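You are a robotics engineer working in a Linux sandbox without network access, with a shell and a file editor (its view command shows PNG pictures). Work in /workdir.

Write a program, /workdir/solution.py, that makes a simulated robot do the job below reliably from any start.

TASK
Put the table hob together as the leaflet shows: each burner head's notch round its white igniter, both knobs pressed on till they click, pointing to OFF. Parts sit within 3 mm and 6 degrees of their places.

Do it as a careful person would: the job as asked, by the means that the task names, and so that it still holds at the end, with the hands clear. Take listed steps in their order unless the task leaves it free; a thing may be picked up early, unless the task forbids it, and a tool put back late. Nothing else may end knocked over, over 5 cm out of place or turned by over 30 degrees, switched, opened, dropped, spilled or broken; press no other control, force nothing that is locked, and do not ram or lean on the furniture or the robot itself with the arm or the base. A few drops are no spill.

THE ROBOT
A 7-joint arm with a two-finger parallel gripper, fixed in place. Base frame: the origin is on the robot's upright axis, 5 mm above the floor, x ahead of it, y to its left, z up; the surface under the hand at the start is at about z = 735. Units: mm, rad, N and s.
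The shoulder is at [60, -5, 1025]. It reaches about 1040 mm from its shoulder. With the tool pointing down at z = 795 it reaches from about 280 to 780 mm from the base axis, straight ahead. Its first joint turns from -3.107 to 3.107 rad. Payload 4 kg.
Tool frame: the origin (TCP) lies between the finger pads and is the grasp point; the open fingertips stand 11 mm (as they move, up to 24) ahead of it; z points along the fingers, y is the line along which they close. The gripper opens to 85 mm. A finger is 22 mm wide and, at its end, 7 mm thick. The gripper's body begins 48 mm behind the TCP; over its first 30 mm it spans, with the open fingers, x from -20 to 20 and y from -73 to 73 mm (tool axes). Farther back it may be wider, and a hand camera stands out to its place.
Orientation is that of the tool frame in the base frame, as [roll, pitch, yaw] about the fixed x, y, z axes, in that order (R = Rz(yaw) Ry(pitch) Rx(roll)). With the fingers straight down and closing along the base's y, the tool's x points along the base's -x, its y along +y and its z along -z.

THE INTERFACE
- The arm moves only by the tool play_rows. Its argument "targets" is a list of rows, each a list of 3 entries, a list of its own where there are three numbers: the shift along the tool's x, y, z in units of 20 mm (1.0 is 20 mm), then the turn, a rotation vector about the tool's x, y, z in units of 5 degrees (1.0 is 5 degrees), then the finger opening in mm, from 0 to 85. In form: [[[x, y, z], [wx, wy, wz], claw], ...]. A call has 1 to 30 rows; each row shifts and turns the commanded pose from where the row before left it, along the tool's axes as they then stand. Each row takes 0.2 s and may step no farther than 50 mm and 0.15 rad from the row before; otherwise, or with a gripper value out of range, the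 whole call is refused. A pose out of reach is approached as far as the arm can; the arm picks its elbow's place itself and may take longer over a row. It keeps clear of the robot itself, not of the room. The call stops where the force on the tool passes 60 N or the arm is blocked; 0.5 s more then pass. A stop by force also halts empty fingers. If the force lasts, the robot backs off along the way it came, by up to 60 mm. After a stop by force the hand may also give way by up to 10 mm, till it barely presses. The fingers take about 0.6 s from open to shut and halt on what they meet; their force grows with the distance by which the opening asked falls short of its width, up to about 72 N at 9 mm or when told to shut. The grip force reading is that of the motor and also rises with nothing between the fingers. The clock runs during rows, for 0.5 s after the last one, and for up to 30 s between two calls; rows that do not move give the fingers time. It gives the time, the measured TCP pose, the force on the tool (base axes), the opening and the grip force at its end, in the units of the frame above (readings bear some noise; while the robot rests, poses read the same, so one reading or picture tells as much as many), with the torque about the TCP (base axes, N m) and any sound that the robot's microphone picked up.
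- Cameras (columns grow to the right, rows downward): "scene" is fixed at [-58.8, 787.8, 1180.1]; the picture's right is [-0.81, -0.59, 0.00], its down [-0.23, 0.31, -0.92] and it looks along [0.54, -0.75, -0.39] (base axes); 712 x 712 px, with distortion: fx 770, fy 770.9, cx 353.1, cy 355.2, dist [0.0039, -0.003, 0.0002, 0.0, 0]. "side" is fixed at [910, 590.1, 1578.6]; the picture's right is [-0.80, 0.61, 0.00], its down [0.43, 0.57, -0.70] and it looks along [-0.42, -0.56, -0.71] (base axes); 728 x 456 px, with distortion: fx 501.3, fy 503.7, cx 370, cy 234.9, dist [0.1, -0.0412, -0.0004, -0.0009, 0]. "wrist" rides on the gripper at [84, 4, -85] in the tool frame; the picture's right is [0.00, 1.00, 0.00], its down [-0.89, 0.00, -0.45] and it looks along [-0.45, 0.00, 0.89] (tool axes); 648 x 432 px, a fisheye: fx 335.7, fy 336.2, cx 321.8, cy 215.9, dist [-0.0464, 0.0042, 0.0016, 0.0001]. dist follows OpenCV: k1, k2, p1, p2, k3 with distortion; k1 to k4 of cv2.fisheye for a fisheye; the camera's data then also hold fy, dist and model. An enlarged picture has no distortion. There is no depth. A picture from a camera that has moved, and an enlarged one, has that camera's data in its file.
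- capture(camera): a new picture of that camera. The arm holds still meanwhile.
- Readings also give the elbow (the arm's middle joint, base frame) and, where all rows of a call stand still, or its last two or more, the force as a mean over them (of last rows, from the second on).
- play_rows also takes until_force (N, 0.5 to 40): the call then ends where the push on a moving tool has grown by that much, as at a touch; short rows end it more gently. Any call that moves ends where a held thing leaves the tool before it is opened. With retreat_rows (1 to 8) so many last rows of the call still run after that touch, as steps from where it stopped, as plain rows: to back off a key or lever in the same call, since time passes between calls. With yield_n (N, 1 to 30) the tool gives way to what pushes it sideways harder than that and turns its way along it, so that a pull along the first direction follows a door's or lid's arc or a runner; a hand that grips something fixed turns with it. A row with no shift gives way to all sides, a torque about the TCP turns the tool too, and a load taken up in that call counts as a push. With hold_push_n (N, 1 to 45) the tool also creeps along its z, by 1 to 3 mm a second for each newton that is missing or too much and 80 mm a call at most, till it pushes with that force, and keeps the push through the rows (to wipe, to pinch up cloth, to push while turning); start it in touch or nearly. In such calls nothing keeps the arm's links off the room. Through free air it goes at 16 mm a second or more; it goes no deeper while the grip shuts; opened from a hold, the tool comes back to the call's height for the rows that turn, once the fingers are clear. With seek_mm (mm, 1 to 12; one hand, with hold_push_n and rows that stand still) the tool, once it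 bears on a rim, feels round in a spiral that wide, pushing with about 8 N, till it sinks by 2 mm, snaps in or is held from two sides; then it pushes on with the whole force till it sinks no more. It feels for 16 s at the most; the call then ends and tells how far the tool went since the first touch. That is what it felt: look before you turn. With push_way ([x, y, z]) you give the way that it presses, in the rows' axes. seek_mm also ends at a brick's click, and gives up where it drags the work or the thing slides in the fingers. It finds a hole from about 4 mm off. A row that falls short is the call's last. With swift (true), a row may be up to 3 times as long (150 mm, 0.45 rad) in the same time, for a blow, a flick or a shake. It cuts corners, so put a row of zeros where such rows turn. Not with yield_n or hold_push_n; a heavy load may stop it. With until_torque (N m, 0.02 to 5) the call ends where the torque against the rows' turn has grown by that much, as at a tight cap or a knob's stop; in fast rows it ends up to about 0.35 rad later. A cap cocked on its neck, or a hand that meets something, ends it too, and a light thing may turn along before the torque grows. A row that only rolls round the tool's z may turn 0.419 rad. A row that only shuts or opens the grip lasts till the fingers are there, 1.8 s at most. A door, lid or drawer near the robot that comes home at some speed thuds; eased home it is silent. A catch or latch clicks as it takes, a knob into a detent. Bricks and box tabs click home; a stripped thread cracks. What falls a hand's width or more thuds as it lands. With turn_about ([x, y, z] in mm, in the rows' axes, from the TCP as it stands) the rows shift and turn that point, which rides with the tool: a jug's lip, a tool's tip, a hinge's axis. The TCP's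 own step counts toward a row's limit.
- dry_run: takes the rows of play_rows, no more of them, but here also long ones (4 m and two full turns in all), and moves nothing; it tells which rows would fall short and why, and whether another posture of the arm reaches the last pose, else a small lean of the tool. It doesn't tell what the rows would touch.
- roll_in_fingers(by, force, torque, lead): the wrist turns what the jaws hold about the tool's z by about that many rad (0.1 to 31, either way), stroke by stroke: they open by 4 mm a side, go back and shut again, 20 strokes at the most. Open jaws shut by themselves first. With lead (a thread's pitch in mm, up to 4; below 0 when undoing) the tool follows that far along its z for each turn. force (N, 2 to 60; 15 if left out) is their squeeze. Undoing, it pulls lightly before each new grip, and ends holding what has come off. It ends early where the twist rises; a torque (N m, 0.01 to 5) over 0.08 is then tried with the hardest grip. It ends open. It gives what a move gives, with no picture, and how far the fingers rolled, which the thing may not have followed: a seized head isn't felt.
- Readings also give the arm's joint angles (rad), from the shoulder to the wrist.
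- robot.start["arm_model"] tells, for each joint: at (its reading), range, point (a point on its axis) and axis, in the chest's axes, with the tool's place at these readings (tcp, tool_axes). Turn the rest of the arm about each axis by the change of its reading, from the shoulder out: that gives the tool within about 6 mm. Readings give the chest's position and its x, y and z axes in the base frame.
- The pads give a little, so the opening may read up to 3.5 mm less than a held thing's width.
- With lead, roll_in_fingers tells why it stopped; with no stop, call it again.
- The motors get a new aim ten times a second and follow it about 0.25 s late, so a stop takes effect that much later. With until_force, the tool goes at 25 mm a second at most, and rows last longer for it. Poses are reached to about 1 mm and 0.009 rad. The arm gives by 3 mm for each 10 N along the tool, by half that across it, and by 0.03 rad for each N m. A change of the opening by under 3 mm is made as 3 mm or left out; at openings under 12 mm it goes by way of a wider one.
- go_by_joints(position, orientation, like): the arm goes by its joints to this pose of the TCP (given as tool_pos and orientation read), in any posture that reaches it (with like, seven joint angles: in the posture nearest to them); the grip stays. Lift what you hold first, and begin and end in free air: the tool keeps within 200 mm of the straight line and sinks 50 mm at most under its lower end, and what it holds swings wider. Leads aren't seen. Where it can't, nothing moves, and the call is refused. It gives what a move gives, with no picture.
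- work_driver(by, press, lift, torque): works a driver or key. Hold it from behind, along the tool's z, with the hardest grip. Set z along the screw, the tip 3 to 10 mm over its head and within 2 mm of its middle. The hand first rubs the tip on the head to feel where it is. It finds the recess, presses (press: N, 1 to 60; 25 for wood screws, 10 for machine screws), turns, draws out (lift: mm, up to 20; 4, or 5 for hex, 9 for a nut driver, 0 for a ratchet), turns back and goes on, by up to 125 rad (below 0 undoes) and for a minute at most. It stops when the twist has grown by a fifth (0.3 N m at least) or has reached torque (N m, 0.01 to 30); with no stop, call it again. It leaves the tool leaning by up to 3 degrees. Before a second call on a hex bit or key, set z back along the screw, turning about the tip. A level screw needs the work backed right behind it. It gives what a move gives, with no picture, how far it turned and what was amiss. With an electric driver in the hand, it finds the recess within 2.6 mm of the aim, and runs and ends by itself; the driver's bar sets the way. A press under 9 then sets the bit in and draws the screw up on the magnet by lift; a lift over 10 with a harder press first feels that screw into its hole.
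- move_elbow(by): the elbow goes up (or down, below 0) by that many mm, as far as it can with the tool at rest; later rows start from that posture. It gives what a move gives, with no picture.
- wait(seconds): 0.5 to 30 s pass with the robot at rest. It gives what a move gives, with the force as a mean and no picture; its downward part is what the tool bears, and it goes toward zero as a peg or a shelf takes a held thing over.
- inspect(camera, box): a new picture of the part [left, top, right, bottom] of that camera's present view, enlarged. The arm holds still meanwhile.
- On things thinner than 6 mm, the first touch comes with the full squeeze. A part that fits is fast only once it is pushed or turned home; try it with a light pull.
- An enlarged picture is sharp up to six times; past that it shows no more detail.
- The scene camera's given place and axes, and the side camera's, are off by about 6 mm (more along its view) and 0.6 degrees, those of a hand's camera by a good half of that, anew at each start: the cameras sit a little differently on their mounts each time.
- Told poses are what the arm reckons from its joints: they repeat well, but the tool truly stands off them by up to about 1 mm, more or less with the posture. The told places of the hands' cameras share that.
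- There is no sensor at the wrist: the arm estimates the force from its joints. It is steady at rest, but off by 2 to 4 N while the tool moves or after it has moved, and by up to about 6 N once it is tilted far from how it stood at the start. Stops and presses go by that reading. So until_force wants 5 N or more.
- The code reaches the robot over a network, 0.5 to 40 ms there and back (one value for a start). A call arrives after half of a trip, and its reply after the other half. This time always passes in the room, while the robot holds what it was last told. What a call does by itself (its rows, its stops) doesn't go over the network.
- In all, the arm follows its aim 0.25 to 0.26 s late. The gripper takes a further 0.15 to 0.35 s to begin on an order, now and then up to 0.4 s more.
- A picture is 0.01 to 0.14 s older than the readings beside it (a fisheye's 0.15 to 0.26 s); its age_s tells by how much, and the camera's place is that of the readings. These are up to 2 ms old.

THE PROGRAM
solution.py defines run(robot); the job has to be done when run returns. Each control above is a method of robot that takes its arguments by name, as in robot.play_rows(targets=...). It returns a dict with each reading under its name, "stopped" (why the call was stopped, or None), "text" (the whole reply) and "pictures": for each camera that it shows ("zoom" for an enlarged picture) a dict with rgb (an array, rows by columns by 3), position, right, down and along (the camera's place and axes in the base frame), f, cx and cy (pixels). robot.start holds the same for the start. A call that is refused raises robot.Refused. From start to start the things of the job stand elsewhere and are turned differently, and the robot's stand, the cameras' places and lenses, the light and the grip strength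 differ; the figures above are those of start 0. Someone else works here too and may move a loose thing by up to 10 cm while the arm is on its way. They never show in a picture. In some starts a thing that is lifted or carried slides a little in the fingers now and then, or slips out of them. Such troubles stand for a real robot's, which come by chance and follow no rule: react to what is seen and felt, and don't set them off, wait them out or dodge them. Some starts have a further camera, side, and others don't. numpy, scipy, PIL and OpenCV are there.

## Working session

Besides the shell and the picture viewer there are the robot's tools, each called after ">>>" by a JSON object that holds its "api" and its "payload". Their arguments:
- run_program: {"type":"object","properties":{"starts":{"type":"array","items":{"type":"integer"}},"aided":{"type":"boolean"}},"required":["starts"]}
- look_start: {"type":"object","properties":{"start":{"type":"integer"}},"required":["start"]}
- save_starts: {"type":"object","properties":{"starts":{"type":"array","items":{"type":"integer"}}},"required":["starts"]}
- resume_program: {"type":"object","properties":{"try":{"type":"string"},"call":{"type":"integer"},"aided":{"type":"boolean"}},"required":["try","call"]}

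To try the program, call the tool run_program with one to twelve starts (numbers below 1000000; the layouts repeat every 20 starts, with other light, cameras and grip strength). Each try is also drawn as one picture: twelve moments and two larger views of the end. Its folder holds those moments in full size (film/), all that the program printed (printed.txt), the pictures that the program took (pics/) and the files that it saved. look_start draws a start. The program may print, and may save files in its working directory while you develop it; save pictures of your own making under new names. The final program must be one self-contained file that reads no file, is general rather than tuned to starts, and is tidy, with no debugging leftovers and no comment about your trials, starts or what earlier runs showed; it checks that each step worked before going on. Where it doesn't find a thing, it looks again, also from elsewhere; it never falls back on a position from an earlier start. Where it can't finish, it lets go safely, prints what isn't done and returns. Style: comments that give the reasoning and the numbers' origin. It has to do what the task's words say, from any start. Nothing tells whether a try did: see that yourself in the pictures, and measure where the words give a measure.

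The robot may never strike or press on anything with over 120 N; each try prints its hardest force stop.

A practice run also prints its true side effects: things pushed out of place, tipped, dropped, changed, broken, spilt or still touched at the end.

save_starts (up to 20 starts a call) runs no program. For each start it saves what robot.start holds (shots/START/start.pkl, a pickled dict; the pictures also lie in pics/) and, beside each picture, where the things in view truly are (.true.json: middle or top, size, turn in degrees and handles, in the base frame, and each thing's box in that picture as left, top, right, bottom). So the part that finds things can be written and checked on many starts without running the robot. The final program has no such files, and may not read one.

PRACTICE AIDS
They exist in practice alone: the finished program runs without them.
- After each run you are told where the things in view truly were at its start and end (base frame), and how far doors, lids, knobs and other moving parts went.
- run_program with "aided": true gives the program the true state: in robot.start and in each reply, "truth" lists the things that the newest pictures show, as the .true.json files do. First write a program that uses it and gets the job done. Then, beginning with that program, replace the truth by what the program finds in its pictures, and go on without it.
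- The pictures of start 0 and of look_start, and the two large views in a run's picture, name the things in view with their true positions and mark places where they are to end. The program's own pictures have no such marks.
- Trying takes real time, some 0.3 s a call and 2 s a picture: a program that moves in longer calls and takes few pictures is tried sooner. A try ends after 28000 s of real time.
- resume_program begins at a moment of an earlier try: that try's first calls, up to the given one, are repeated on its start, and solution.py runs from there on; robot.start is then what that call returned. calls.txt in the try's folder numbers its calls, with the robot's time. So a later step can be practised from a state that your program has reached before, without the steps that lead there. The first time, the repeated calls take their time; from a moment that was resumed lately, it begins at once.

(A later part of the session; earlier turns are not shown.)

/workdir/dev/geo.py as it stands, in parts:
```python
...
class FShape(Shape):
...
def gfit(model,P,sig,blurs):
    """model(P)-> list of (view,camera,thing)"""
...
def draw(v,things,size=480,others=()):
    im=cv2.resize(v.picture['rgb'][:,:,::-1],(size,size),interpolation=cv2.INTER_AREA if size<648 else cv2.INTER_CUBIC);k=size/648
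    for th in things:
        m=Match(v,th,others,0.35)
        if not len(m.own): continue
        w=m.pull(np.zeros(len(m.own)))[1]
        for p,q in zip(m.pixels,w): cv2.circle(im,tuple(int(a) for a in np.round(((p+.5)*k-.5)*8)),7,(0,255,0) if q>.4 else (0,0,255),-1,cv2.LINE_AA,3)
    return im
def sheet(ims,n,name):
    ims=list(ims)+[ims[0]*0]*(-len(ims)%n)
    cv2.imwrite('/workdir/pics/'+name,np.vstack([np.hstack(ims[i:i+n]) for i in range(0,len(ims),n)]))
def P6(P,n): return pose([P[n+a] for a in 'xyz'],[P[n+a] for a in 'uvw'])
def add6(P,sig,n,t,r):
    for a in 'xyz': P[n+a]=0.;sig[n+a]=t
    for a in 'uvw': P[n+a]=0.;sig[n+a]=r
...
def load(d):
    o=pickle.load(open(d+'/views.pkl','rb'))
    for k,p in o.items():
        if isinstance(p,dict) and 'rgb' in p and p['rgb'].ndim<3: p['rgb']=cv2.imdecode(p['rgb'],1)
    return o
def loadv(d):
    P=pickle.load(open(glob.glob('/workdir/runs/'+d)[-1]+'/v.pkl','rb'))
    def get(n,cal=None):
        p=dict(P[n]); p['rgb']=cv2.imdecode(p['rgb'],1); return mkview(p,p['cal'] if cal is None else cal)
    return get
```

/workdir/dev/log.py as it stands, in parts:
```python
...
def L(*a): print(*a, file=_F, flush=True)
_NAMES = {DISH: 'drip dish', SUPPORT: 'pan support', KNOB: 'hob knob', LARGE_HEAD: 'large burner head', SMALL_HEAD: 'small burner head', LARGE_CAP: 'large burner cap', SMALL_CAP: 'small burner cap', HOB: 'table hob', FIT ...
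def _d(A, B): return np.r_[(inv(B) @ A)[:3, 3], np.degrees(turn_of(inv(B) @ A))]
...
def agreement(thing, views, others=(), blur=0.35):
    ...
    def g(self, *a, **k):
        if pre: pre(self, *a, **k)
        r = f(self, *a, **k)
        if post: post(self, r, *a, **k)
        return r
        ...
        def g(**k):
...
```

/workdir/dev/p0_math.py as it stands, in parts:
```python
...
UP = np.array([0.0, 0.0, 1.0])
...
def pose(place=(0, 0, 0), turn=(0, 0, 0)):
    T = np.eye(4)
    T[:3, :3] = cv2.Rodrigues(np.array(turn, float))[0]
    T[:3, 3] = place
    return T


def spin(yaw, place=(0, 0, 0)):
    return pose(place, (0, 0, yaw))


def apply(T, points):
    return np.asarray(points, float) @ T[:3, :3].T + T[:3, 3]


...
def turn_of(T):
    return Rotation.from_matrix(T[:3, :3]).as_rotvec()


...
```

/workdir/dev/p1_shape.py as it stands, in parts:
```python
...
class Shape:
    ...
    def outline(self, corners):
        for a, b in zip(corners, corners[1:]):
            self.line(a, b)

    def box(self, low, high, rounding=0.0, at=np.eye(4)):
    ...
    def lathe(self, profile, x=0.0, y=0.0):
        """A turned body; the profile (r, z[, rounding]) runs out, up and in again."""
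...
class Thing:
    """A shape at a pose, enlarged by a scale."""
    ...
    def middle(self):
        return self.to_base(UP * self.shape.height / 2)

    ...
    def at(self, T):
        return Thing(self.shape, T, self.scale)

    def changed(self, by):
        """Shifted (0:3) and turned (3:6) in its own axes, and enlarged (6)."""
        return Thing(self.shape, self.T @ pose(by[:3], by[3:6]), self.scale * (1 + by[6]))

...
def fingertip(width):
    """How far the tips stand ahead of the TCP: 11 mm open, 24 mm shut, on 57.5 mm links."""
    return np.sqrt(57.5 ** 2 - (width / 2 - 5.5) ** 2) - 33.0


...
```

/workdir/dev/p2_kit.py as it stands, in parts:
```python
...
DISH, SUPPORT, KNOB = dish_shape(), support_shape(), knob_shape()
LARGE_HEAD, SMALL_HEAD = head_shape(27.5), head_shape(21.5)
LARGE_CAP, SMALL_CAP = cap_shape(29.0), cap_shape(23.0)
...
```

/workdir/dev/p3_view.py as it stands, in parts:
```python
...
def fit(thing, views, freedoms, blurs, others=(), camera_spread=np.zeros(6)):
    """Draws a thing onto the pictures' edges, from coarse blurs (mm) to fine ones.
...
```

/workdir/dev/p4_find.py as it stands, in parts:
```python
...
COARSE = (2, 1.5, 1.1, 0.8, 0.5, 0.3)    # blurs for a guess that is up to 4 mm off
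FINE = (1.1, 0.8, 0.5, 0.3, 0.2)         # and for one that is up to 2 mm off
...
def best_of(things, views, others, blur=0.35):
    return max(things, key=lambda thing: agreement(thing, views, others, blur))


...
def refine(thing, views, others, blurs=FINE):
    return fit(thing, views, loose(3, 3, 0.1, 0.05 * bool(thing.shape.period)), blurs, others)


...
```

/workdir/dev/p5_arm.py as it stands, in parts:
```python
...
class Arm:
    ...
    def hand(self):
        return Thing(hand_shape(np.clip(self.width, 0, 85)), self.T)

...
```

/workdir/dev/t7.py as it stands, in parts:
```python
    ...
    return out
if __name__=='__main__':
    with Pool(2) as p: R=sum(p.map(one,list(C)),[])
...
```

View /workdir/pics/o.jpg

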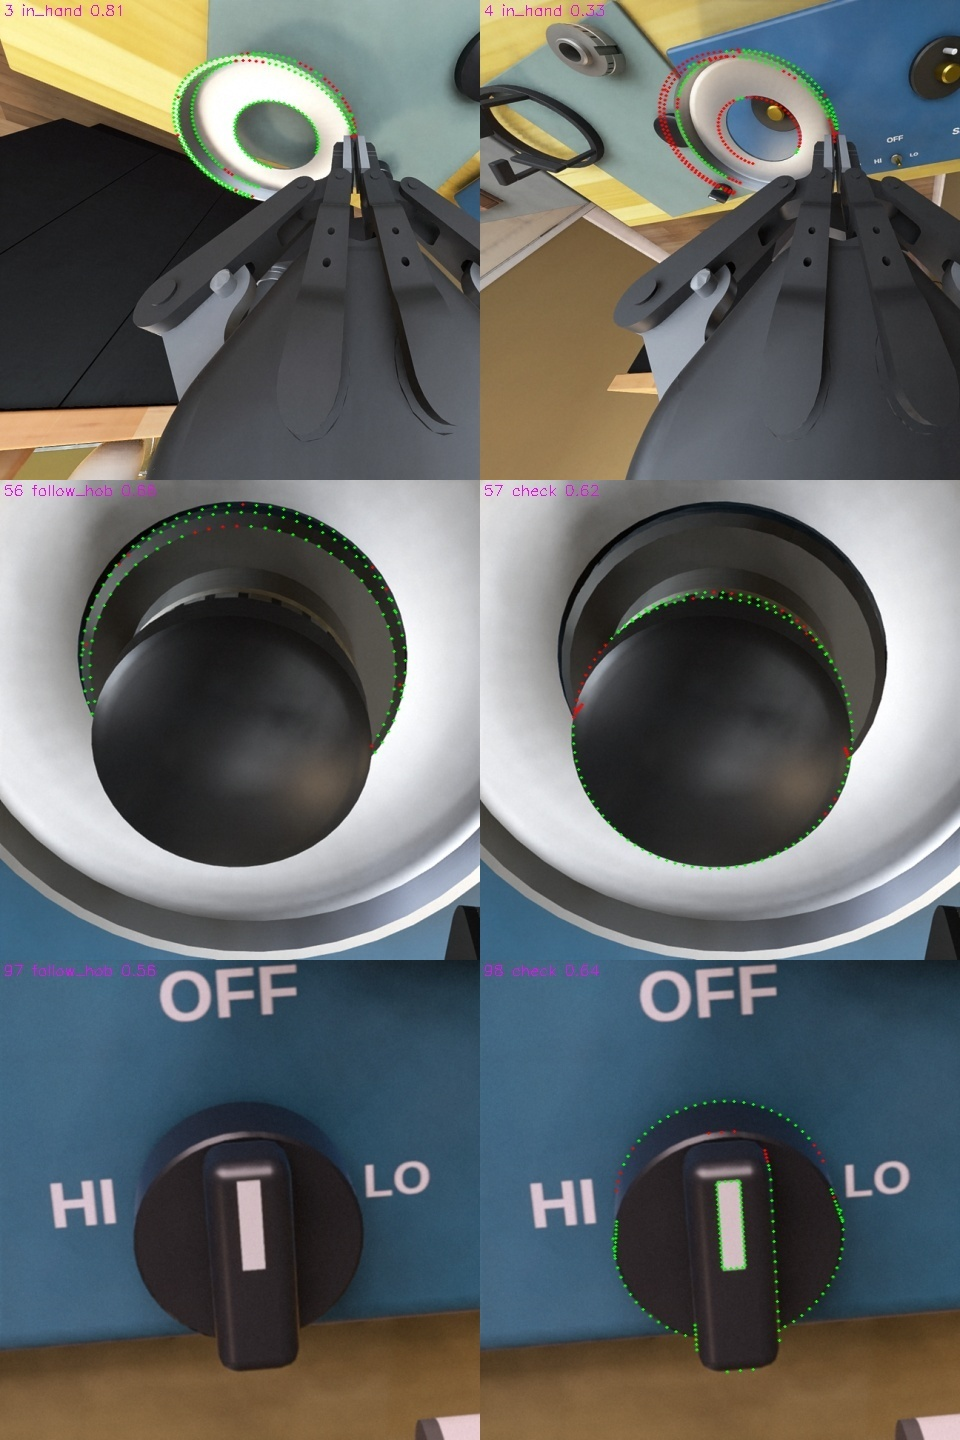

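```bash
cd /workdir/runs; grep -n -B6 -A7 'left the tool' 010_start0*/log.txt | cut -c1-170; for s in 0 1 2 3 5; do echo == $s; grep -E '^==|slid' 010_start$s/log.txt | python3 -c "
import sys,re,numpy as np
o=''
for l in sys.stdin:
    if l[0]=='=': o+='\n'+l[3:20]
    else:
        v=np.array(re.findall(r'-?\d+\.?\d*',l),float); o+=' | %.1f %.1f %.1f°'%(np.hypot(*v[:2]),v[2],np.linalg.norm(v[3:]))
print(o)"; done; sed -n 250,262p 010_start0/calls.txt | cut -c1-200
```

```text
134-    #254 play_rows {'until_force': 10} z=765.2 F=[-0.4, -1.7, 0.4] w=67.2 g=0.2  
135-    #256 play_rows {'until_force': 10} z=765.4 F=[0.3, -1.9, -0.5] w=67.2 g=0.1  
136-    #258 play_rows {'until_force': 10} z=764.8 F=[-0.1, -1.1, 0.0] w=67.2 g=0.1  
137-    #260 play_rows {'until_force': 10} z=764.7 F=[1.3, -1.0, 0.3] w=67.2 g=0.1  
138-    off [ 0.1 -0.6  0.5  0.1 -0.  -0.4] 
139-    #262 play_rows {} z=766.0 F=[0.6, -1.4, 2.3] w=53.2 g=54.5  
140:    #264 play_rows {} z=787.3 F=[0.8, -0.5, -0.7] w=44.4 g=0.1 stopped in row 5: the held thing left the tool; the commanded pose is now the measured one {'stopped in
141-      TEXT []
142:!! large burner cap: the arm was stopped (stopped in row 5: the held thing left the tool; the commanded pose is now the measured one)
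143-    #265 play_rows {} z=787.4 F=[0.8, -0.4, -1.0] w=58.4 g=0.2  
144-== large burner cap call 266 t=483
145-  add large burner cap [461.8 236.9 748.3] y-0 t1.2 | err [ 1.8 -0.1 -0.7] y105.0 t0
146-  see[locate] ov39 v65 a=0.82 large burner cap [461.5 237.1 747.6] y0 t3.4 | err [ 1.5  0.1 -1.4] y105.0 t0
147-  add large burner cap [461.5 237.1 747.6] y0 t3.4 | err [ 1.5  0.1 -1.4] y105.0 t0
148-  plan w54 pitch 0 roll 0.6 0.4 strain 0.0 0.0 crowd 0.0 0.4
149-    #276 play_rows {} z=924.6 F=[1.1, -1.4, -0.8] w=67.2 g=0.1  
== 0

left drip dish ca | 1.2 -1.4 0.6° | 0.3 0.1 0.4° | 0.3 -0.2 0.2°
right drip dish c | 1.4 -0.1 0.5° | 0.2 -0.8 0.8° | 0.3 -0.0 0.1°
large burner head | 0.3 -0.4 0.4° | 0.1 -3.6 2.9° | 0.2 0.1 0.1°
small burner head | 0.4 0.6 1.2° | 0.3 -0.0 0.0° | 0.2 -0.3 0.1°
large burner cap 
large burner cap  | 0.4 -0.8 0.6° | 0.2 -2.6 0.6° | 0.3 0.1 0.0°
small burner cap  | 0.4 -0.6 0.7° | 0.3 -0.1 0.1° | 0.1 0.3 0.0°
left pan support  | 0.6 -0.8 0.2° | 0.2 0.2 0.1° | 0.2 0.2 0.0°
right pan support | 0.3 -0.3 0.2° | 0.1 0.1 0.1° | 0.1 -0.1 0.1°
left knob call 44 | 1.1 -1.1 2.3° | 0.1 0.3 0.6° | 0.2 0.1 0.1°
right knob call 5 | 0.3 -0.4 0.2° | 0.3 -0.4 0.4° | 0.7 0.2 0.2°
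== 1

left drip dish ca | 1.6 -1.3 0.9° | 0.5 -0.7 0.6° | 0.2 0.1 0.2°
right drip dish c | 2.9 -0.6 0.8° | 0.5 -0.0 0.5° | 0.4 0.0 0.2°
large burner head | 0.2 0.5 0.5° | 0.1 -0.2 0.1° | 0.2 0.3 0.1°
small burner head | 0.4 0.1 0.5° | 0.1 0.1 0.1° | 0.2 0.2 0.0°
large burner cap 
large burner cap  | 0.1 -0.5 0.2° | 0.4 -0.1 0.3° | 0.3 0.2 0.1°
small burner cap  | 0.8 0.9 0.2° | 0.2 -0.4 0.4° | 0.4 0.1 0.1°
small burner cap 
small burner cap 
small burner cap 
== 2

left drip dish ca | 0.9 0.1 0.5° | 0.8 -0.2 0.4° | 0.1 -0.1 0.2°
right drip dish c | 1.3 -0.3 0.5° | 0.5 0.1 0.4° | 0.1 0.2 0.2°
large burner head | 0.4 -0.9 0.5° | 0.8 -1.3 2.7° | 0.2 -0.0 0.4°
small burner head | 0.8 -1.2 0.2° | 0.4 0.1 0.1° | 0.1 -0.1 0.2°
large burner cap  | 0.2 0.1 1.0° | 0.2 0.2 0.1° | 0.4 -0.2 0.1°
large burner cap 
large burner cap 
large burner cap 
== 3

left drip dish ca | 1.7 -2.7 2.2° | 0.1 -0.2 0.8° | 0.2 0.2 0.1°
right drip dish c | 1.2 -2.6 1.2° | 0.3 0.0 0.5° | 0.1 -0.1 0.3°
large burner head | 0.2 0.2 0.6° | 0.3 0.4 0.0° | 0.2 -0.1 0.0°
small burner head | 0.3 0.6 0.6° | 0.2 0.2 0.2° | 0.3 -0.0 0.1°
large burner cap  | 0.2 0.5 0.6° | 0.1 0.1 0.2° | 0.2 -0.1 0.1°
small burner cap  | 0.3 0.3 0.3° | 0.4 0.2 0.2° | 0.5 0.1 0.1°
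left pan support  | 0.4 0.2 0.2° | 0.3 0.0 0.4° | 0.1 -0.0 0.0°
right pan support | 0.2 0.6 0.2° | 0.2 -0.1 0.2° | 0.2 0.0 0.0°
left knob call 41 | 0.7 0.7 1.7° | 0.2 -0.1 0.2° | 0.2 0.2 0.1°
right knob call 4 | 0.4 -0.2 0.6° | 0.4 0.2 0.5° | 0.2 -0.1 0.2°
== 5

left drip dish ca | 1.0 -1.0 0.2° | 0.3 -0.6 0.8° | 0.4 -0.2 0.3°
right drip dish c | 1.5 -1.4 0.2°
right drip dish c | 1.4 -0.6 0.4° | 0.4 0.1 0.4° | 0.4 -0.2 0.3°
large burner head | 0.3 0.5 0.2° | 0.3 -3.6 1.7° | 0.4 0.1 0.0°
small burner head | 0.3 -0.2 0.2° | 0.0 -0.1 0.1° | 0.1 0.4 0.1°
large burner cap 
large burner cap  | 0.1 -0.3 0.4° | 0.1 0.1 0.2° | 0.2 -0.4 0.1°
small burner cap  | 0.0 0.5 0.4° | 0.3 -0.4 0.1° | 0.2 0.4 0.1°
left pan support  | 0.0 -0.5 0.2° | 2.8 -2.8 3.8° | 0.4 -0.2 0.2°
right pan support | 0.3 -0.2 0.3° | 0.3 0.3 0.4° | 0.3 -0.1 0.2°
left knob call 51 | 0.6 0.4 1.5° | 0.4 0.9 0.4° | 0.4 0.3 0.2°
right knob call 5 | 0.1 1.4 1.4° | 0.8 -2.0 0.4° | 0.3 -0.7 0.1°
right knob call 6
right knob call 7
right knob call 7
250 387.2 s wait
251 387.2 s inspect
252 389.6 s play_rows
253 391.1 s wait
254 392.6 s play_rows
255 394.0 s wait
256 394.7 s play_rows
257 396.2 s wait
258 396.9 s play_rows
259 398.3 s wait
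260 399.1 s play_rows
261 400.5 s wait
262 402.2 s play_rows
```

```bash
cd /workdir/dev; cat > t11.py <<'EOF'
# offline: in-hand fit from perturbed guesses
import sys,re,time
from geo import *
from p6_job import *
names={'drip dish':DISH,'pan support':SUPPORT,'hob knob':KNOB,'large burner head':LARGE_HEAD,'small burner head':SMALL_HEAD,'large burner cap':LARGE_CAP,'small burner cap':SMALL_CAP}
def scale_of(d):
    t=open(f'/workdir/runs/{d}/log.txt').read()
    P=pickle.load(open(f'/workdir/runs/{d}/v.pkl','rb'))
    for p in P:
        for x in p['truth']:
            if x['name']=='table hob': return max(x['size'][:2])/360
def cases(d):
    sc=scale_of(d); g=loadv(d)
    for l in open(f'/workdir/runs/{d}/log.txt'):
        m=re.match(r'  see\[in_hand\] ov\d+ v(\d+) a=(\S+) ([a-z ]+) \[(.*?)\] y(\S+) t',l)
        if m:
            sh=names[m[3]]; mid=np.array(m[4].split(),float)
            yield int(m[1]),g(int(m[1])),Thing(sh,spin(np.radians(float(m[5])),mid-UP*sh.height/2*sc),sc),float(m[2])
def inhand(part,v,mode):
    views=[v]; hold=inv(part.T)@v.hand.T
    x,y,z=hold[:3,:3].T; tips=apply(hold,UP*(fingertip(v.picture['width'])-5))
    fr=[(*s,0,0,0,0) for s in (2*x,.5*y,2*z)]+[(*np.cross(tips,t),*t,0) for t in (.015*x,.05*y,.015*z)]
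    fr=np.array(fr)
    fits=[fit(part,views,fr,b) for b in (FINE,(4,3)+COARSE)]
    if mode:
        for sl in (1.5,3):
            for sag in (-5,0,5):
                fits.append(fit(part.changed(sl*fr[2]+sag*fr[3]),views,2*fr,(3,)+COARSE))
    return best_of(fits,views,()),fr
if __name__=='__main__':
  rng=np.random.default_rng(0)
  for d in sys.argv[1:]:
    for k,(n,v,part,a) in enumerate(cases(d)):
        if k%3!=1: continue
        ref,fr=inhand(part,v,0); t=time.time(); r1,_=inhand(part,v,1); t=time.time()-t
        o=f'{d} v{n} r{part.shape.radius:.0f} a {a:.2f} {agreement(ref,[v]):.2f} {agreement(r1,[v]):.2f} d={norm(r1.middle-ref.middle):.1f},{np.degrees(norm(turn_of(inv(ref.T)@r1.T))):.1f} {t:.1f}s |'
        for i in range(4):
            w=np.r_[rng.normal(0,1),0,-rng.uniform(1,3.5),rng.normal(0,3)*(part.shape in (DISH,SUPPORT)),rng.normal(0,1.5),rng.normal(0,2)]
            for mode in (0,1):
                r,_=inhand(r1.changed(w@fr),v,mode); o+=f' {norm(r.middle-r1.middle):.1f}'
            o+=' ;'
        print(o,flush=True)
EOF
export OMP_NUM_THREADS=1 OPENBLAS_NUM_THREADS=1; python3 t11.py 010_start4 010_start5 > /tmp/a & python3 t11.py 010_start0 > /tmp/b; wait; cat /tmp/a /tmp/b
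```

```text
010_start4 v24 r62 a 0.33 0.76 0.79 d=0.7,0.7 0.1s | 0.0 0.4 ; 0.2 0.1 ; 6.7 0.0 ; 0.7 0.2 ;
010_start5 v30 r62 a 0.72 0.71 0.71 d=0.1,0.1 0.2s | 0.5 0.1 ; 1.0 0.1 ; 0.4 0.1 ; 0.4 0.1 ;
010_start5 v44 r62 a 0.59 0.57 0.57 d=0.1,0.1 0.1s | 0.9 0.0 ; 1.3 0.1 ; 0.4 0.4 ; 0.8 0.3 ;
010_start5 v54 r28 a 0.77 0.76 0.76 d=0.0,0.0 0.2s | 0.0 0.0 ; 0.1 0.0 ; 0.1 0.0 ; 0.1 0.0 ;
010_start5 v64 r22 a 0.73 0.72 0.72 d=0.0,0.1 0.2s | 0.1 0.0 ; 0.3 0.1 ; 0.2 0.0 ; 0.1 0.0 ;
010_start5 v82 r29 a 0.85 0.85 0.85 d=0.2,0.3 0.1s | 0.4 0.1 ; 0.1 0.0 ; 0.2 0.1 ; 0.5 0.2 ;
010_start5 v92 r23 a 0.62 0.59 0.59 d=0.1,0.0 0.1s | 2.5 0.1 ; 0.2 0.2 ; 1.5 0.0 ; 2.9 0.2 ;
010_start5 v102 r71 a 0.77 0.77 0.77 d=0.0,0.0 0.2s | 0.0 0.0 ; 0.1 0.0 ; 0.1 0.0 ; 0.0 0.0 ;
010_start5 v112 r71 a 0.72 0.72 0.72 d=0.0,0.0 0.2s | 0.1 0.0 ; 0.2 0.2 ; 0.0 0.0 ; 1.9 0.0 ;
010_start5 v122 r17 a 0.83 0.83 0.85 d=2.7,1.1 0.1s | 2.9 0.0 ; 2.2 0.2 ; 0.4 0.1 ; 4.1 0.2 ;
010_start5 v138 r17 a 0.86 0.86 0.86 d=0.0,0.0 0.1s | 3.0 0.5 ; 3.4 0.0 ; 9.1 3.2 ; 10.7 0.4 ;
010_start0 v24 r62 a 0.81 0.79 0.79 d=0.0,0.0 0.1s | 0.1 0.1 ; 0.2 0.3 ; 6.6 0.1 ; 0.7 0.1 ;
010_start0 v34 r62 a 0.80 0.79 0.79 d=0.0,0.0 0.2s | 0.1 0.1 ; 0.0 0.1 ; 0.1 0.1 ; 0.2 0.0 ;
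010_start0 v44 r28 a 0.78 0.77 0.77 d=0.0,0.0 0.2s | 0.1 0.1 ; 0.1 0.0 ; 0.1 0.0 ; 0.0 0.0 ;
010_start0 v54 r22 a 0.81 0.81 0.81 d=0.0,0.0 0.2s | 0.0 0.1 ; 0.1 0.0 ; 0.2 0.1 ; 0.2 0.0 ;
010_start0 v68 r29 a 0.88 0.87 0.87 d=0.0,0.0 0.1s | 0.2 0.0 ; 0.0 0.1 ; 0.3 0.0 ; 0.3 0.0 ;
010_start0 v78 r23 a 0.85 0.86 0.86 d=0.1,0.1 0.1s | 0.4 0.0 ; 0.4 0.2 ; 0.1 0.1 ; 0.6 0.1 ;
010_start0 v88 r71 a 0.75 0.75 0.75 d=0.0,0.0 0.2s | 0.0 0.0 ; 0.0 0.0 ; 0.0 0.0 ; 0.1 0.0 ;
010_start0 v98 r71 a 0.75 0.74 0.75 d=0.0,0.1 0.2s | 0.1 0.0 ; 0.1 0.0 ; 0.0 0.0 ; 0.0 0.0 ;
010_start0 v108 r17 a 0.83 0.83 0.87 d=0.7,0.6 0.2s | 8.0 0.1 ; 5.5 1.4 ; 0.7 0.1 ; 4.7 0.2 ;
010_start0 v118 r17 a 0.86 0.85 0.87 d=0.6,0.7 0.1s | 1.0 0.2 ; 0.6 0.0 ; 0.5 0.2 ; 9.8 0.6 ;
```

```bash
cd /workdir/dev; cat > t12.py <<'EOF'
from t11 import *
ims=[]
for d in ('010_start5','010_start0','010_start3'):
    for n,v,part,a in cases(d):
        if part.shape is not KNOB: continue
        ref,fr=inhand(part,v,0); r1,_=inhand(part,v,1)
        t=min([x for x in v.picture['truth'] if x['name']=='hob knob'],key=lambda x:norm(ref.middle-x['centre']))
        R=v.hand.T[:3,:3]
        print(d,n,'%.2f %.2f'%(agreement(ref,[v]),agreement(r1,[v])),'%.2f %.2f'%(agreement(ref,[v],(),.15),agreement(r1,[v],(),.15)),(ref.middle-t['centre'])@R,(r1.middle-t['centre'])@R)
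        if n in (122,138,108) and d!='010_start3': ims+=[draw(v,[ref]),draw(v,[r1])]
sheet(ims[::2]+ims[1::2],3,'o.jpg')
EOF
python3 t12.py
```

```text
010_start5 122 0.83 0.85 0.79 0.74 [ 0.59  0.08 -0.39] [-0.7   0.16  1.94]
010_start5 123 0.83 0.83 0.79 0.79 [ 0.64 -0.27 -1.9 ] [ 0.64 -0.27 -1.9 ]
010_start5 126 0.84 0.85 0.80 0.80 [ 0.86 -0.06 -1.81] [ 0.65 -0.02 -1.44]
010_start5 138 0.86 0.86 0.82 0.82 [ 1.28  0.02 -1.03] [ 1.28  0.02 -1.03]
010_start5 139 0.81 0.81 0.78 0.78 [ 0.76  0.03 -1.61] [ 0.76  0.03 -1.61]
010_start5 142 0.83 0.84 0.79 0.78 [ 1.44 -0.51 -2.16] [ 1.06 -0.47 -1.5 ]
010_start0 107 0.91 0.92 0.83 0.84 [-0.28  0.87  1.34] [-0.32  0.85  1.38]
010_start0 108 0.83 0.87 0.77 0.81 [-0.68 -0.77  0.16] [-1.05 -0.79  0.76]
010_start0 111 0.81 0.84 0.73 0.75 [-0.56 -0.11  0.9 ] [-0.68 -0.1   1.08]
010_start0 117 0.88 0.92 0.81 0.86 [ 0.96  0.51 -0.12] [0.73 0.49 0.23]
010_start0 118 0.85 0.87 0.75 0.78 [-1.21 -0.72  0.49] [-1.55 -0.77  1.04]
010_start0 121 0.83 0.83 0.77 0.77 [-1.15 -0.37  0.36] [-1.15 -0.37  0.36]
010_start3 103 0.88 0.94 0.82 0.86 [-0.43 -0.99 -0.2 ] [-1.48 -1.    1.88]
010_start3 104 0.86 0.92 0.79 0.82 [-0.68  0.04 -0.13] [-1.71  0.11  1.92]
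010_start3 107 0.88 0.94 0.81 0.87 [-1.27 -0.68 -0.32] [-2.26 -0.68  1.66]
010_start3 113 0.86 0.88 0.77 0.77 [-1.12  0.38  0.38] [-1.86  0.41  1.77]
010_start3 114 0.84 0.89 0.73 0.78 [-0.34 -0.46  0.1 ] [-0.96 -0.48  1.22]
010_start3 117 0.88 0.89 0.78 0.77 [-1.33 -0.95  0.73] [-1.74 -0.94  1.43]
```

View /workdir/pics/o.jpg

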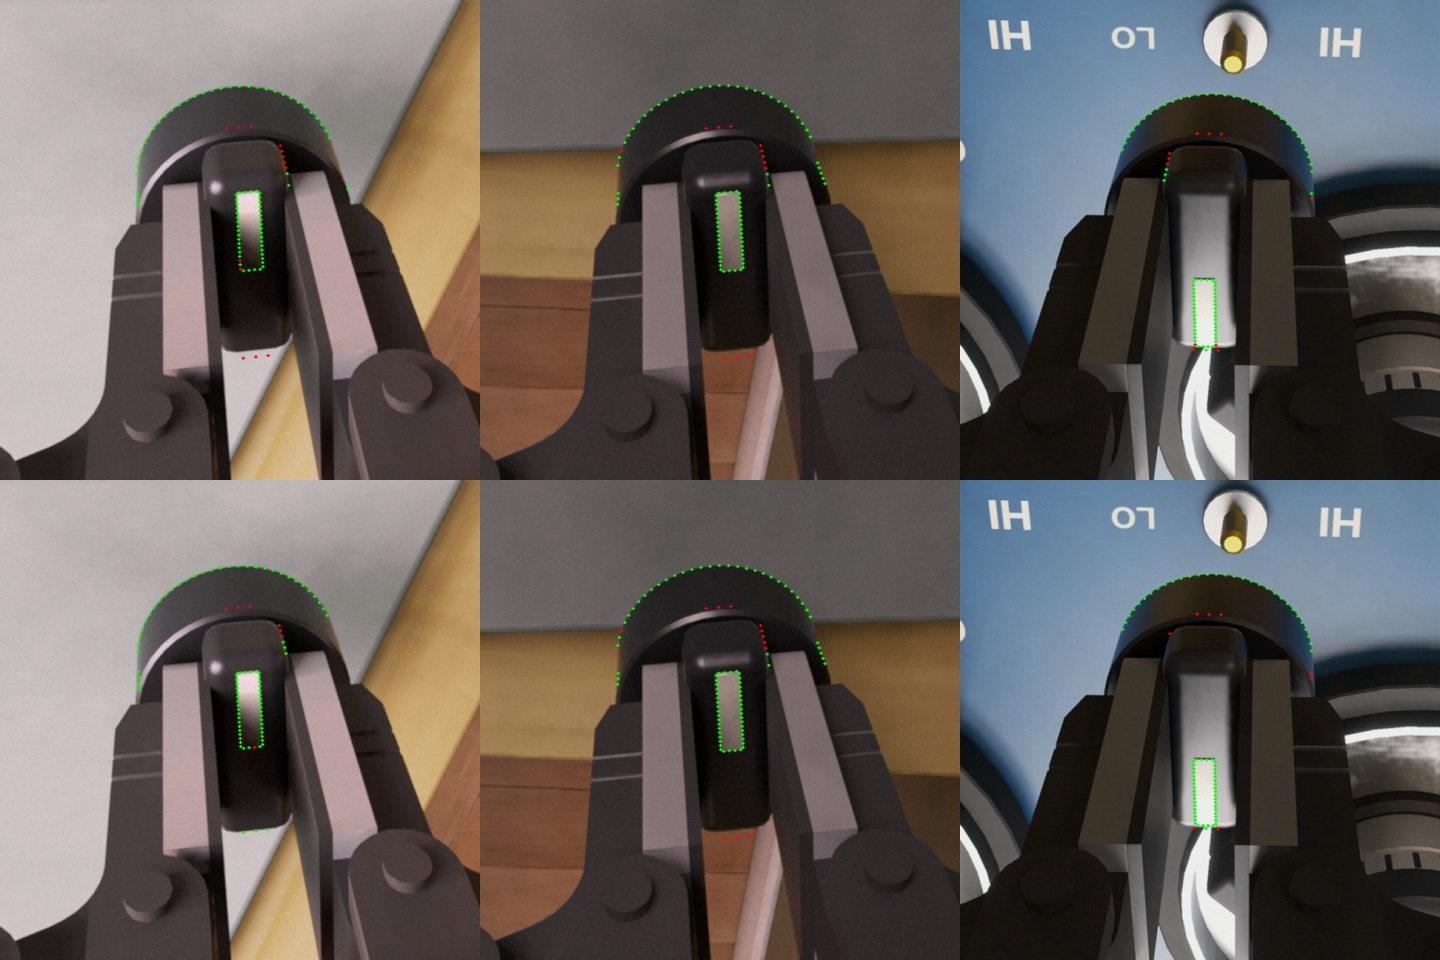

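```bash
cd /workdir/dev; cat > g8.py <<'EOF'
from t11 import *
import geo
P=dict(r=17,h=14,w=6,l=16.5,H=25.5,ro=3.2,mw=1.6,m0=1,m1=14,rb=0.01); sig=dict(r=.5,h=.5,w=.3,l=1,H=.5,ro=1,mw=.3,m0=1,m1=1,rb=.5)
items=[]
for d in ('010_start5','010_start0','010_start3'):
    sc=scale_of(d); g=loadv(d); print(d,sc,[x['size'] for x in g(20).picture['truth']+g(18).picture['truth']+g(17).picture['truth'] if x['name']=='hob knob'][:2])
    last=None
    for l in open(f'/workdir/runs/{d}/log.txt'):
        m=re.match(r'  see\[(pick|in_hand|check)\] ov\d+ v(\d+) a=(\S+) (hob knob) \[(.*?)\] y(\S+) t',l)
        if not m or float(m[3])<.5: continue
        v=g(int(m[2])); mid=np.array(m[5].split(),float)
        t=min([x for x in v.picture['truth'] if x['name']=='hob knob'],key=lambda x:norm(mid-x['centre']))
        th=refine(Thing(KNOB,spin(np.radians(float(m[6])),mid-UP*12.75*sc),sc),[v],())
        sight=th.middle-v.eye; th=th.at(pose(sight/sight[2]*(t['centre'][2]-th.middle[2]))@th.T)
        k=f'{d}{m[2]}'; add6(P,sig,k,1,.05); sig[k+'z']=.5; items.append((v,v.camera.copy(),th,k))
def model(P):
    s=FShape(1.5,2*np.pi,True)
    s.lathe([(0,0),(P['r'],0,P['rb']),(P['r'],P['h'],.6),(0,P['h'])]); s.box((-P['w'],-P['l'],10),(P['w'],P['l'],P['H']),P['ro']); s.step=.7
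    a,b,c,H=P['mw'],P['m0'],P['m1'],P['H']; s.outline([(-a,b,H),(a,b,H),(a,c,H),(-a,c,H),(-a,b,H)])
    return [(v,c,Thing(s,th.T@P6(P,k),th.scale)) for v,c,th,k in items]
print(np.round([agreement(th,[v],(),.15) for v,c,th,k in items],2))
Q,L=gfit(model,P,sig,(.6,.4,.3,.2,.15))
print({k:round(Q[k],2) for k in list(P)[:10]}); print(np.round([agreement(th,[v],(),.15) for v,c,th in L],2)); print(np.round([Q[k+'z'] for *_,k in items],1))
sheet([draw(v,[th]) for v,c,th in [L[i] for i in (0,1,2,5,13,14,25,26)]],4,'o.jpg')
EOF
python3 g8.py
```

```text
010_start5 1.0055555555555555 [[32.0, 33.0, 25.0], [32.0, 33.0, 25.0]]
010_start0 0.925 [[29.0, 31.0, 23.0], [29.0, 31.0, 23.0]]
010_start3 0.9777777777777777 [[31.0, 32.0, 25.0], [31.0, 32.0, 25.0]]
[0.69 0.61 0.73 0.51 0.52 0.57 0.67 0.58 0.61 0.55 0.46 0.62 0.72 0.69 0.64 0.74 0.63 0.74 0.73 0.7  0.82 0.69 0.74 0.75 0.67 0.65 0.8  0.78 0.76 0.65 0.65 0.56 0.77 0.71 0.65 0.57]
{'r': np.float64(17.12), 'h': np.float64(12.42), 'w': np.float64(5.82), 'l': np.float64(16.37), 'H': np.float64(24.36), 'ro': np.float64(3.82), 'mw': np.float64(1.59), 'm0': np.float64(0.81), 'm1': np.float64(14.18), 'rb': np.float64(-1.24)}
[0.69 0.79 0.83 0.82 0.8  0.77 0.68 0.82 0.82 0.75 0.76 0.77 0.81 0.82 0.94 0.85 0.85 0.71 0.87 0.8  0.9  0.83 0.86 0.73 0.86 0.83 0.96 0.92 0.92 0.84 0.83 0.81 0.86 0.92 0.92 0.83]
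[-0.3  0.4 -0.1  0.5  0.5 -0.2 -0.5  0.3  0.2  0.4  0.6  0.2 -0.7  0.3  0.2  0.2 -0.2  1.1 -0.1  0.7  0.5  0.1  0.1  1.  -0.8  0.8  0.1  0.   0.2  0.3 -1.   0.1 -0.2  0.2  0.1 -0.1]
```

View /workdir/pics/o.jpg

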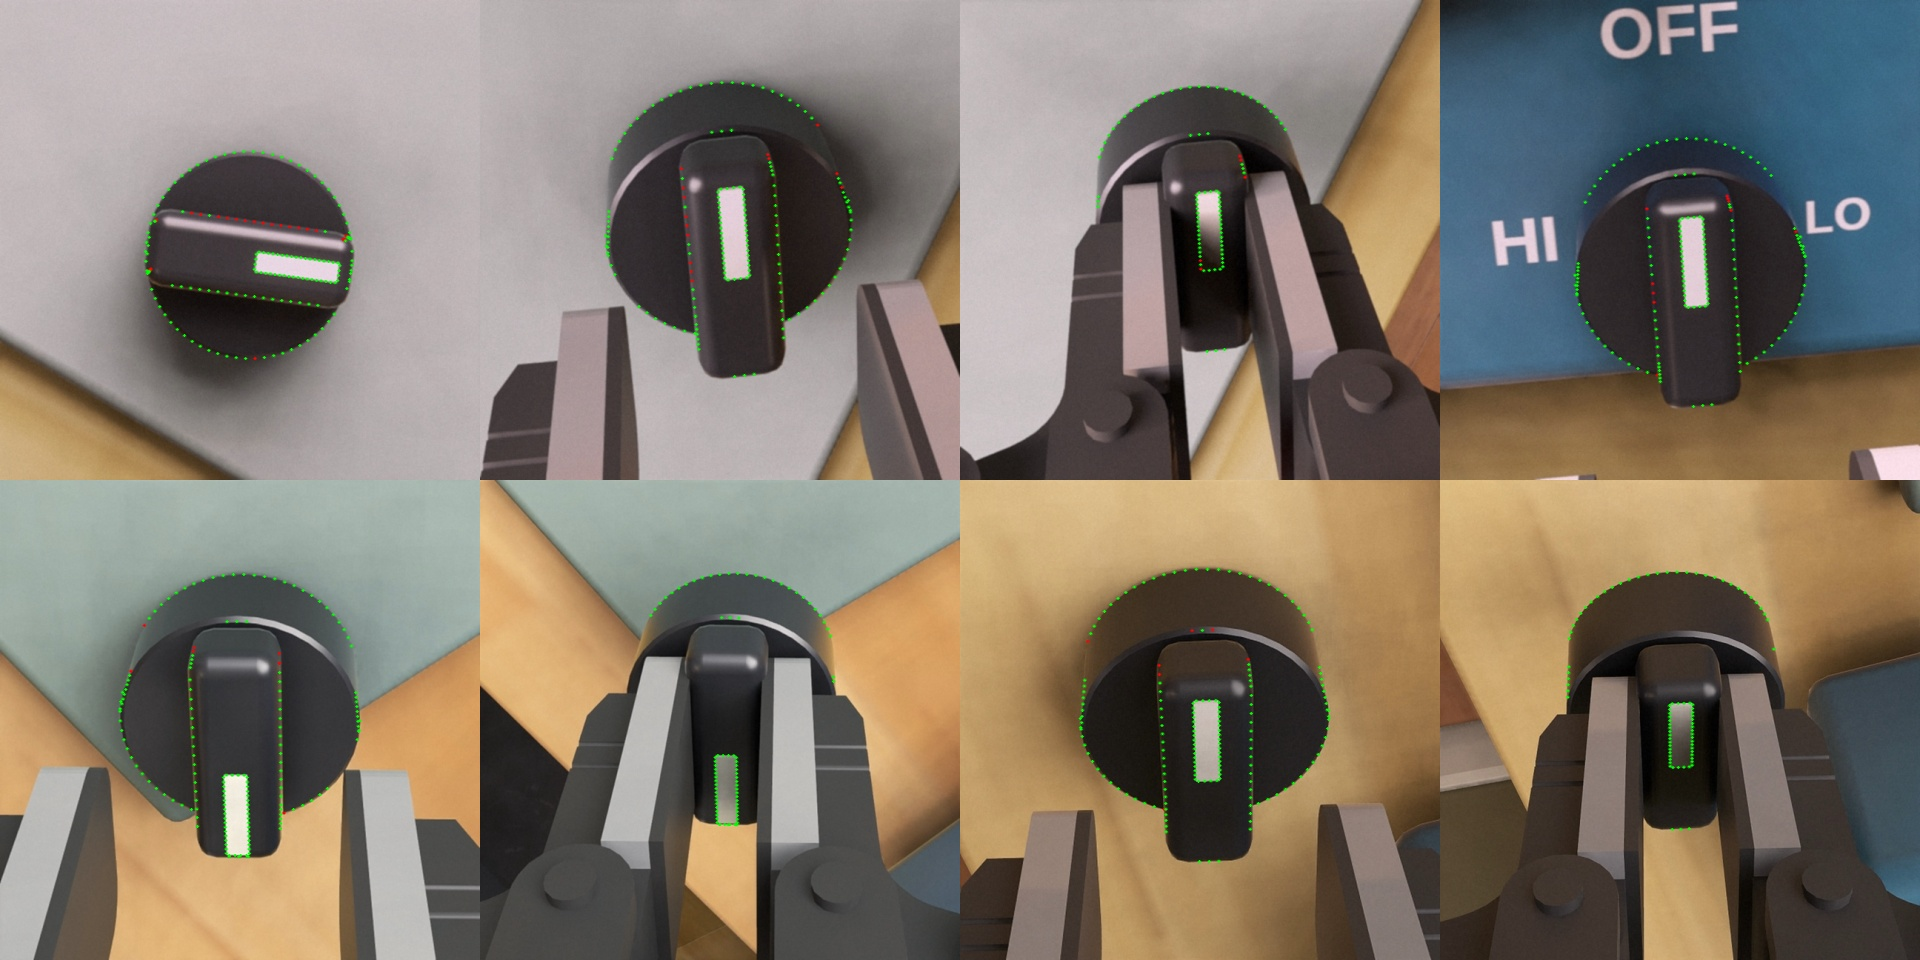

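```bash
cd /workdir/dev; sed -i "s/^P=dict(r=17.*/P=dict(r=17,h=13,w=6,l=16.4,H=24.5,ro=3.6,mw=1.6,m0=1,m1=14,z0=-.3,h1=12,r2=16,dr=0.01); sig=dict(r=.5,h=.5,w=.3,l=1,H=.5,ro=1,mw=.3,m0=1,m1=1,z0=1,h1=1,r2=.5,dr=float(sys.argv[1]))/; s/s.lathe(\[(0,0).*(0,P\['h'\])\]); s.box/s.lathe([(0,P['z0']),(P['r']+P['dr'],P['z0']),(P['r'],P['h1']),(P['r2'],P['h']),(0,P['h'])]); s.box/; s/list(P)\[:10\]/list(P)[:13]/; s/round(Q\[k\],2)/float(round(Q[k],2))/" g8.py; python3 g8.py 0.5 | tail -3;  python3 g8.py 0 | tail -3
```

```text
{'r': 16.97, 'h': 12.79, 'w': 5.78, 'l': 16.34, 'H': 23.5, 'ro': 2.57, 'mw': 1.6, 'm0': 0.97, 'm1': 15.12, 'z0': -1.54, 'h1': 12.79, 'r2': 16.97, 'dr': -0.02}
[0.84 0.72 0.84 0.84 0.84 0.73 0.8  0.73 0.85 0.78 0.78 0.73 0.87 0.77 0.9  0.85 0.86 0.72 0.91 0.76 0.93 0.86 0.86 0.74 0.93 0.77 0.9  0.89 0.9  0.76 0.89 0.69 0.84 0.89 0.89 0.78]
[ 0.4 -0.2 -0.2  0.4  0.4 -0.5 -0.  -0.2  0.  -0.   0.5 -0.2 -0.1 -0.1 -0.1  0.1 -0.4  0.3  0.8  0.2  0.7  0.1  0.   0.3 -0.   0.3  0.5  0.4  0.5 -0.3 -0.4 -0.3 -0.3  0.  -0.  -0.6]
{'r': 16.96, 'h': 12.8, 'w': 5.78, 'l': 16.34, 'H': 23.54, 'ro': 2.62, 'mw': 1.6, 'm0': 0.98, 'm1': 15.1, 'z0': -1.51, 'h1': 12.8, 'r2': 16.96, 'dr': 0.01}
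[0.84 0.72 0.84 0.84 0.84 0.62 0.76 0.73 0.84 0.78 0.78 0.62 0.86 0.77 0.9  0.85 0.87 0.61 0.9  0.73 0.94 0.86 0.86 0.6  0.91 0.77 0.91 0.89 0.9  0.73 0.87 0.65 0.85 0.89 0.89 0.67]
[ 0.5 -0.2 -0.2  0.3  0.4 -0.5  0.  -0.3  0.  -0.1  0.5 -0.2 -0.1 -0.1 -0.1  0.1 -0.4  0.3  0.8  0.2  0.7  0.1 -0.   0.2  0.   0.3  0.4  0.4  0.5 -0.4 -0.3 -0.3 -0.3  0.  -0.  -0.6]
```

View /workdir/pics/o.jpg

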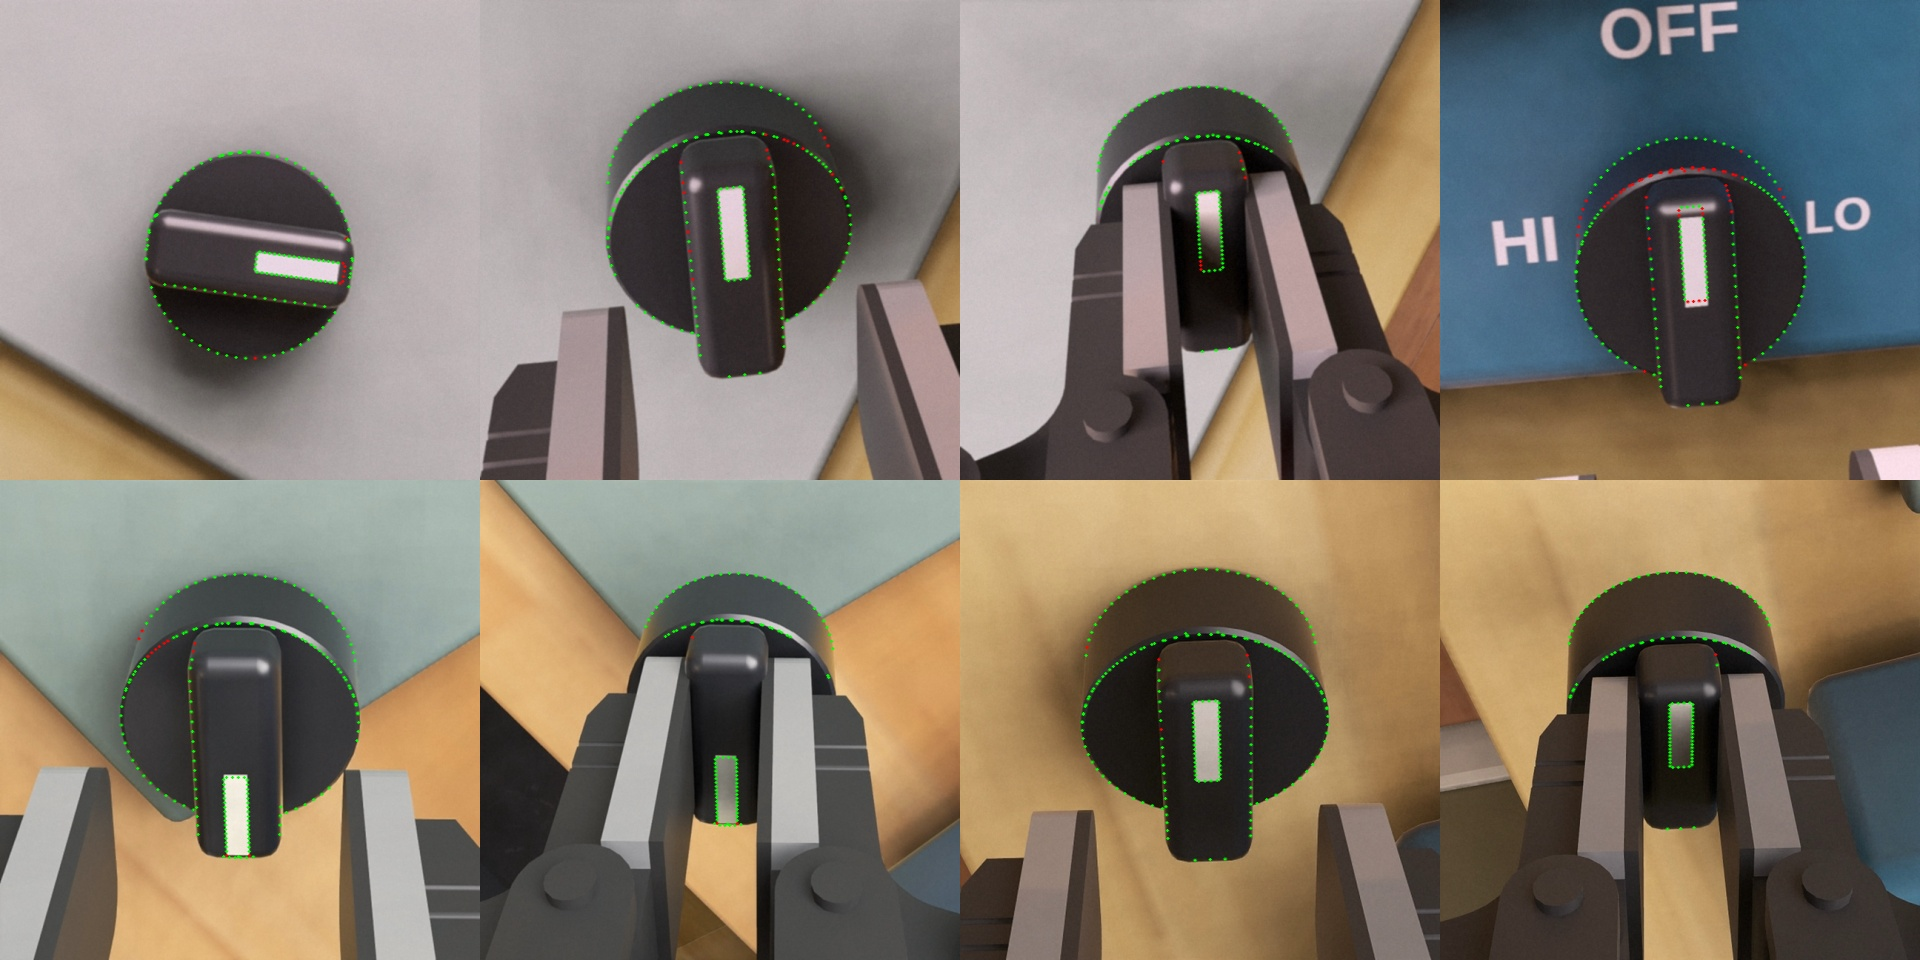

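```bash
cd /workdir/dev; sed -i "s/^P=dict(r=17.*/P=dict(r=16.9,h=14,w=5.8,l=16.2,H=25.2,ro=3.2,mw=1.6,m0=.9,m1=14.1,z0=0,h1=12,r2=16,dr=0.0); sig=dict(r=.5,h=.5,w=.3,l=1,H=.5,ro=1,mw=.3,m0=1,m1=1)/; s/(P\['r'\],P\['h1'\]),(P\['r2'\],P\['h'\])/(P['r'],P['h']-c_),(P['r']-c_,P['h'])/; s/^items=\[\]/items=[]; c_=float(sys.argv[1])/; s/(.6,.4,.3,.2,.15)/(.4,.3,.2,.15,.15,.15)/" g8.py; sed -i "s/^        k=f'{d}/        if norm(sight)>250: continue\n&/; s/for i in (0,1,2,5,13,14,25,26)/for i in (0,1,4,11,12,20)/; s/\]\],4,'o.jpg'/]],3,'o.jpg'/" g8.py; for c in 0.6 1.0 0.8; do python3 g8.py $c | tail -3; done
```

```text
{'r': 17.0, 'h': 13.94, 'w': 5.88, 'l': 16.94, 'H': 24.92, 'ro': 4.41, 'mw': 1.59, 'm0': 0.76, 'm1': 14.31, 'z0': 0.0, 'h1': 12.0, 'r2': 16.0, 'dr': 0.0}
[0.74 0.8  0.79 0.78 0.63 0.71 0.82 0.74 0.77 0.63 0.77 0.92 0.82 0.81 0.77 0.75 0.86 0.8  0.82 0.77 0.82 0.9  0.87 0.88 0.79 0.71 0.78 0.87 0.87 0.81]
[-0.  -0.4  0.2  0.2 -0.7 -0.1 -0.2 -0.1  0.4 -0.3  0.1 -0.   0.2 -0.3  0.6  0.4  0.8  0.1  0.1  0.6  0.3 -0.1 -0.1  0.  -0.1 -0.4 -0.5 -0.  -0.1 -0.7]
{'r': 17.03, 'h': 14.3, 'w': 5.88, 'l': 16.97, 'H': 24.89, 'ro': 4.48, 'mw': 1.59, 'm0': 0.76, 'm1': 14.28, 'z0': 0.0, 'h1': 12.0, 'r2': 16.0, 'dr': 0.0}
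[0.63 0.75 0.74 0.76 0.59 0.65 0.78 0.67 0.71 0.59 0.67 0.88 0.77 0.77 0.63 0.64 0.82 0.76 0.79 0.65 0.72 0.85 0.83 0.85 0.69 0.62 0.75 0.83 0.82 0.69]
[ 0.  -0.4  0.2  0.2 -0.8 -0.2 -0.2 -0.1  0.3 -0.5  0.1 -0.   0.2 -0.3  0.7  0.3  0.7  0.1  0.1  0.7  0.2 -0.1 -0.2  0.  -0.1 -0.3 -0.5 -0.1 -0.1 -0.6]
{'r': 17.06, 'h': 13.99, 'w': 5.88, 'l': 16.94, 'H': 24.87, 'ro': 4.42, 'mw': 1.59, 'm0': 0.75, 'm1': 14.29, 'z0': 0.0, 'h1': 12.0, 'r2': 16.0, 'dr': 0.0}
[0.71 0.79 0.77 0.78 0.61 0.69 0.79 0.73 0.76 0.62 0.73 0.88 0.78 0.79 0.71 0.69 0.81 0.78 0.79 0.73 0.77 0.86 0.83 0.85 0.75 0.66 0.74 0.84 0.83 0.75]
[ 0.1 -0.4  0.2  0.1 -0.9 -0.2 -0.2 -0.1  0.3 -0.5  0.1 -0.1  0.1 -0.3  0.8  0.4  0.5  0.1  0.   0.7  0.3 -0.1 -0.2 -0.1 -0.1 -0.3 -0.5 -0.1 -0.2 -0.6]
```

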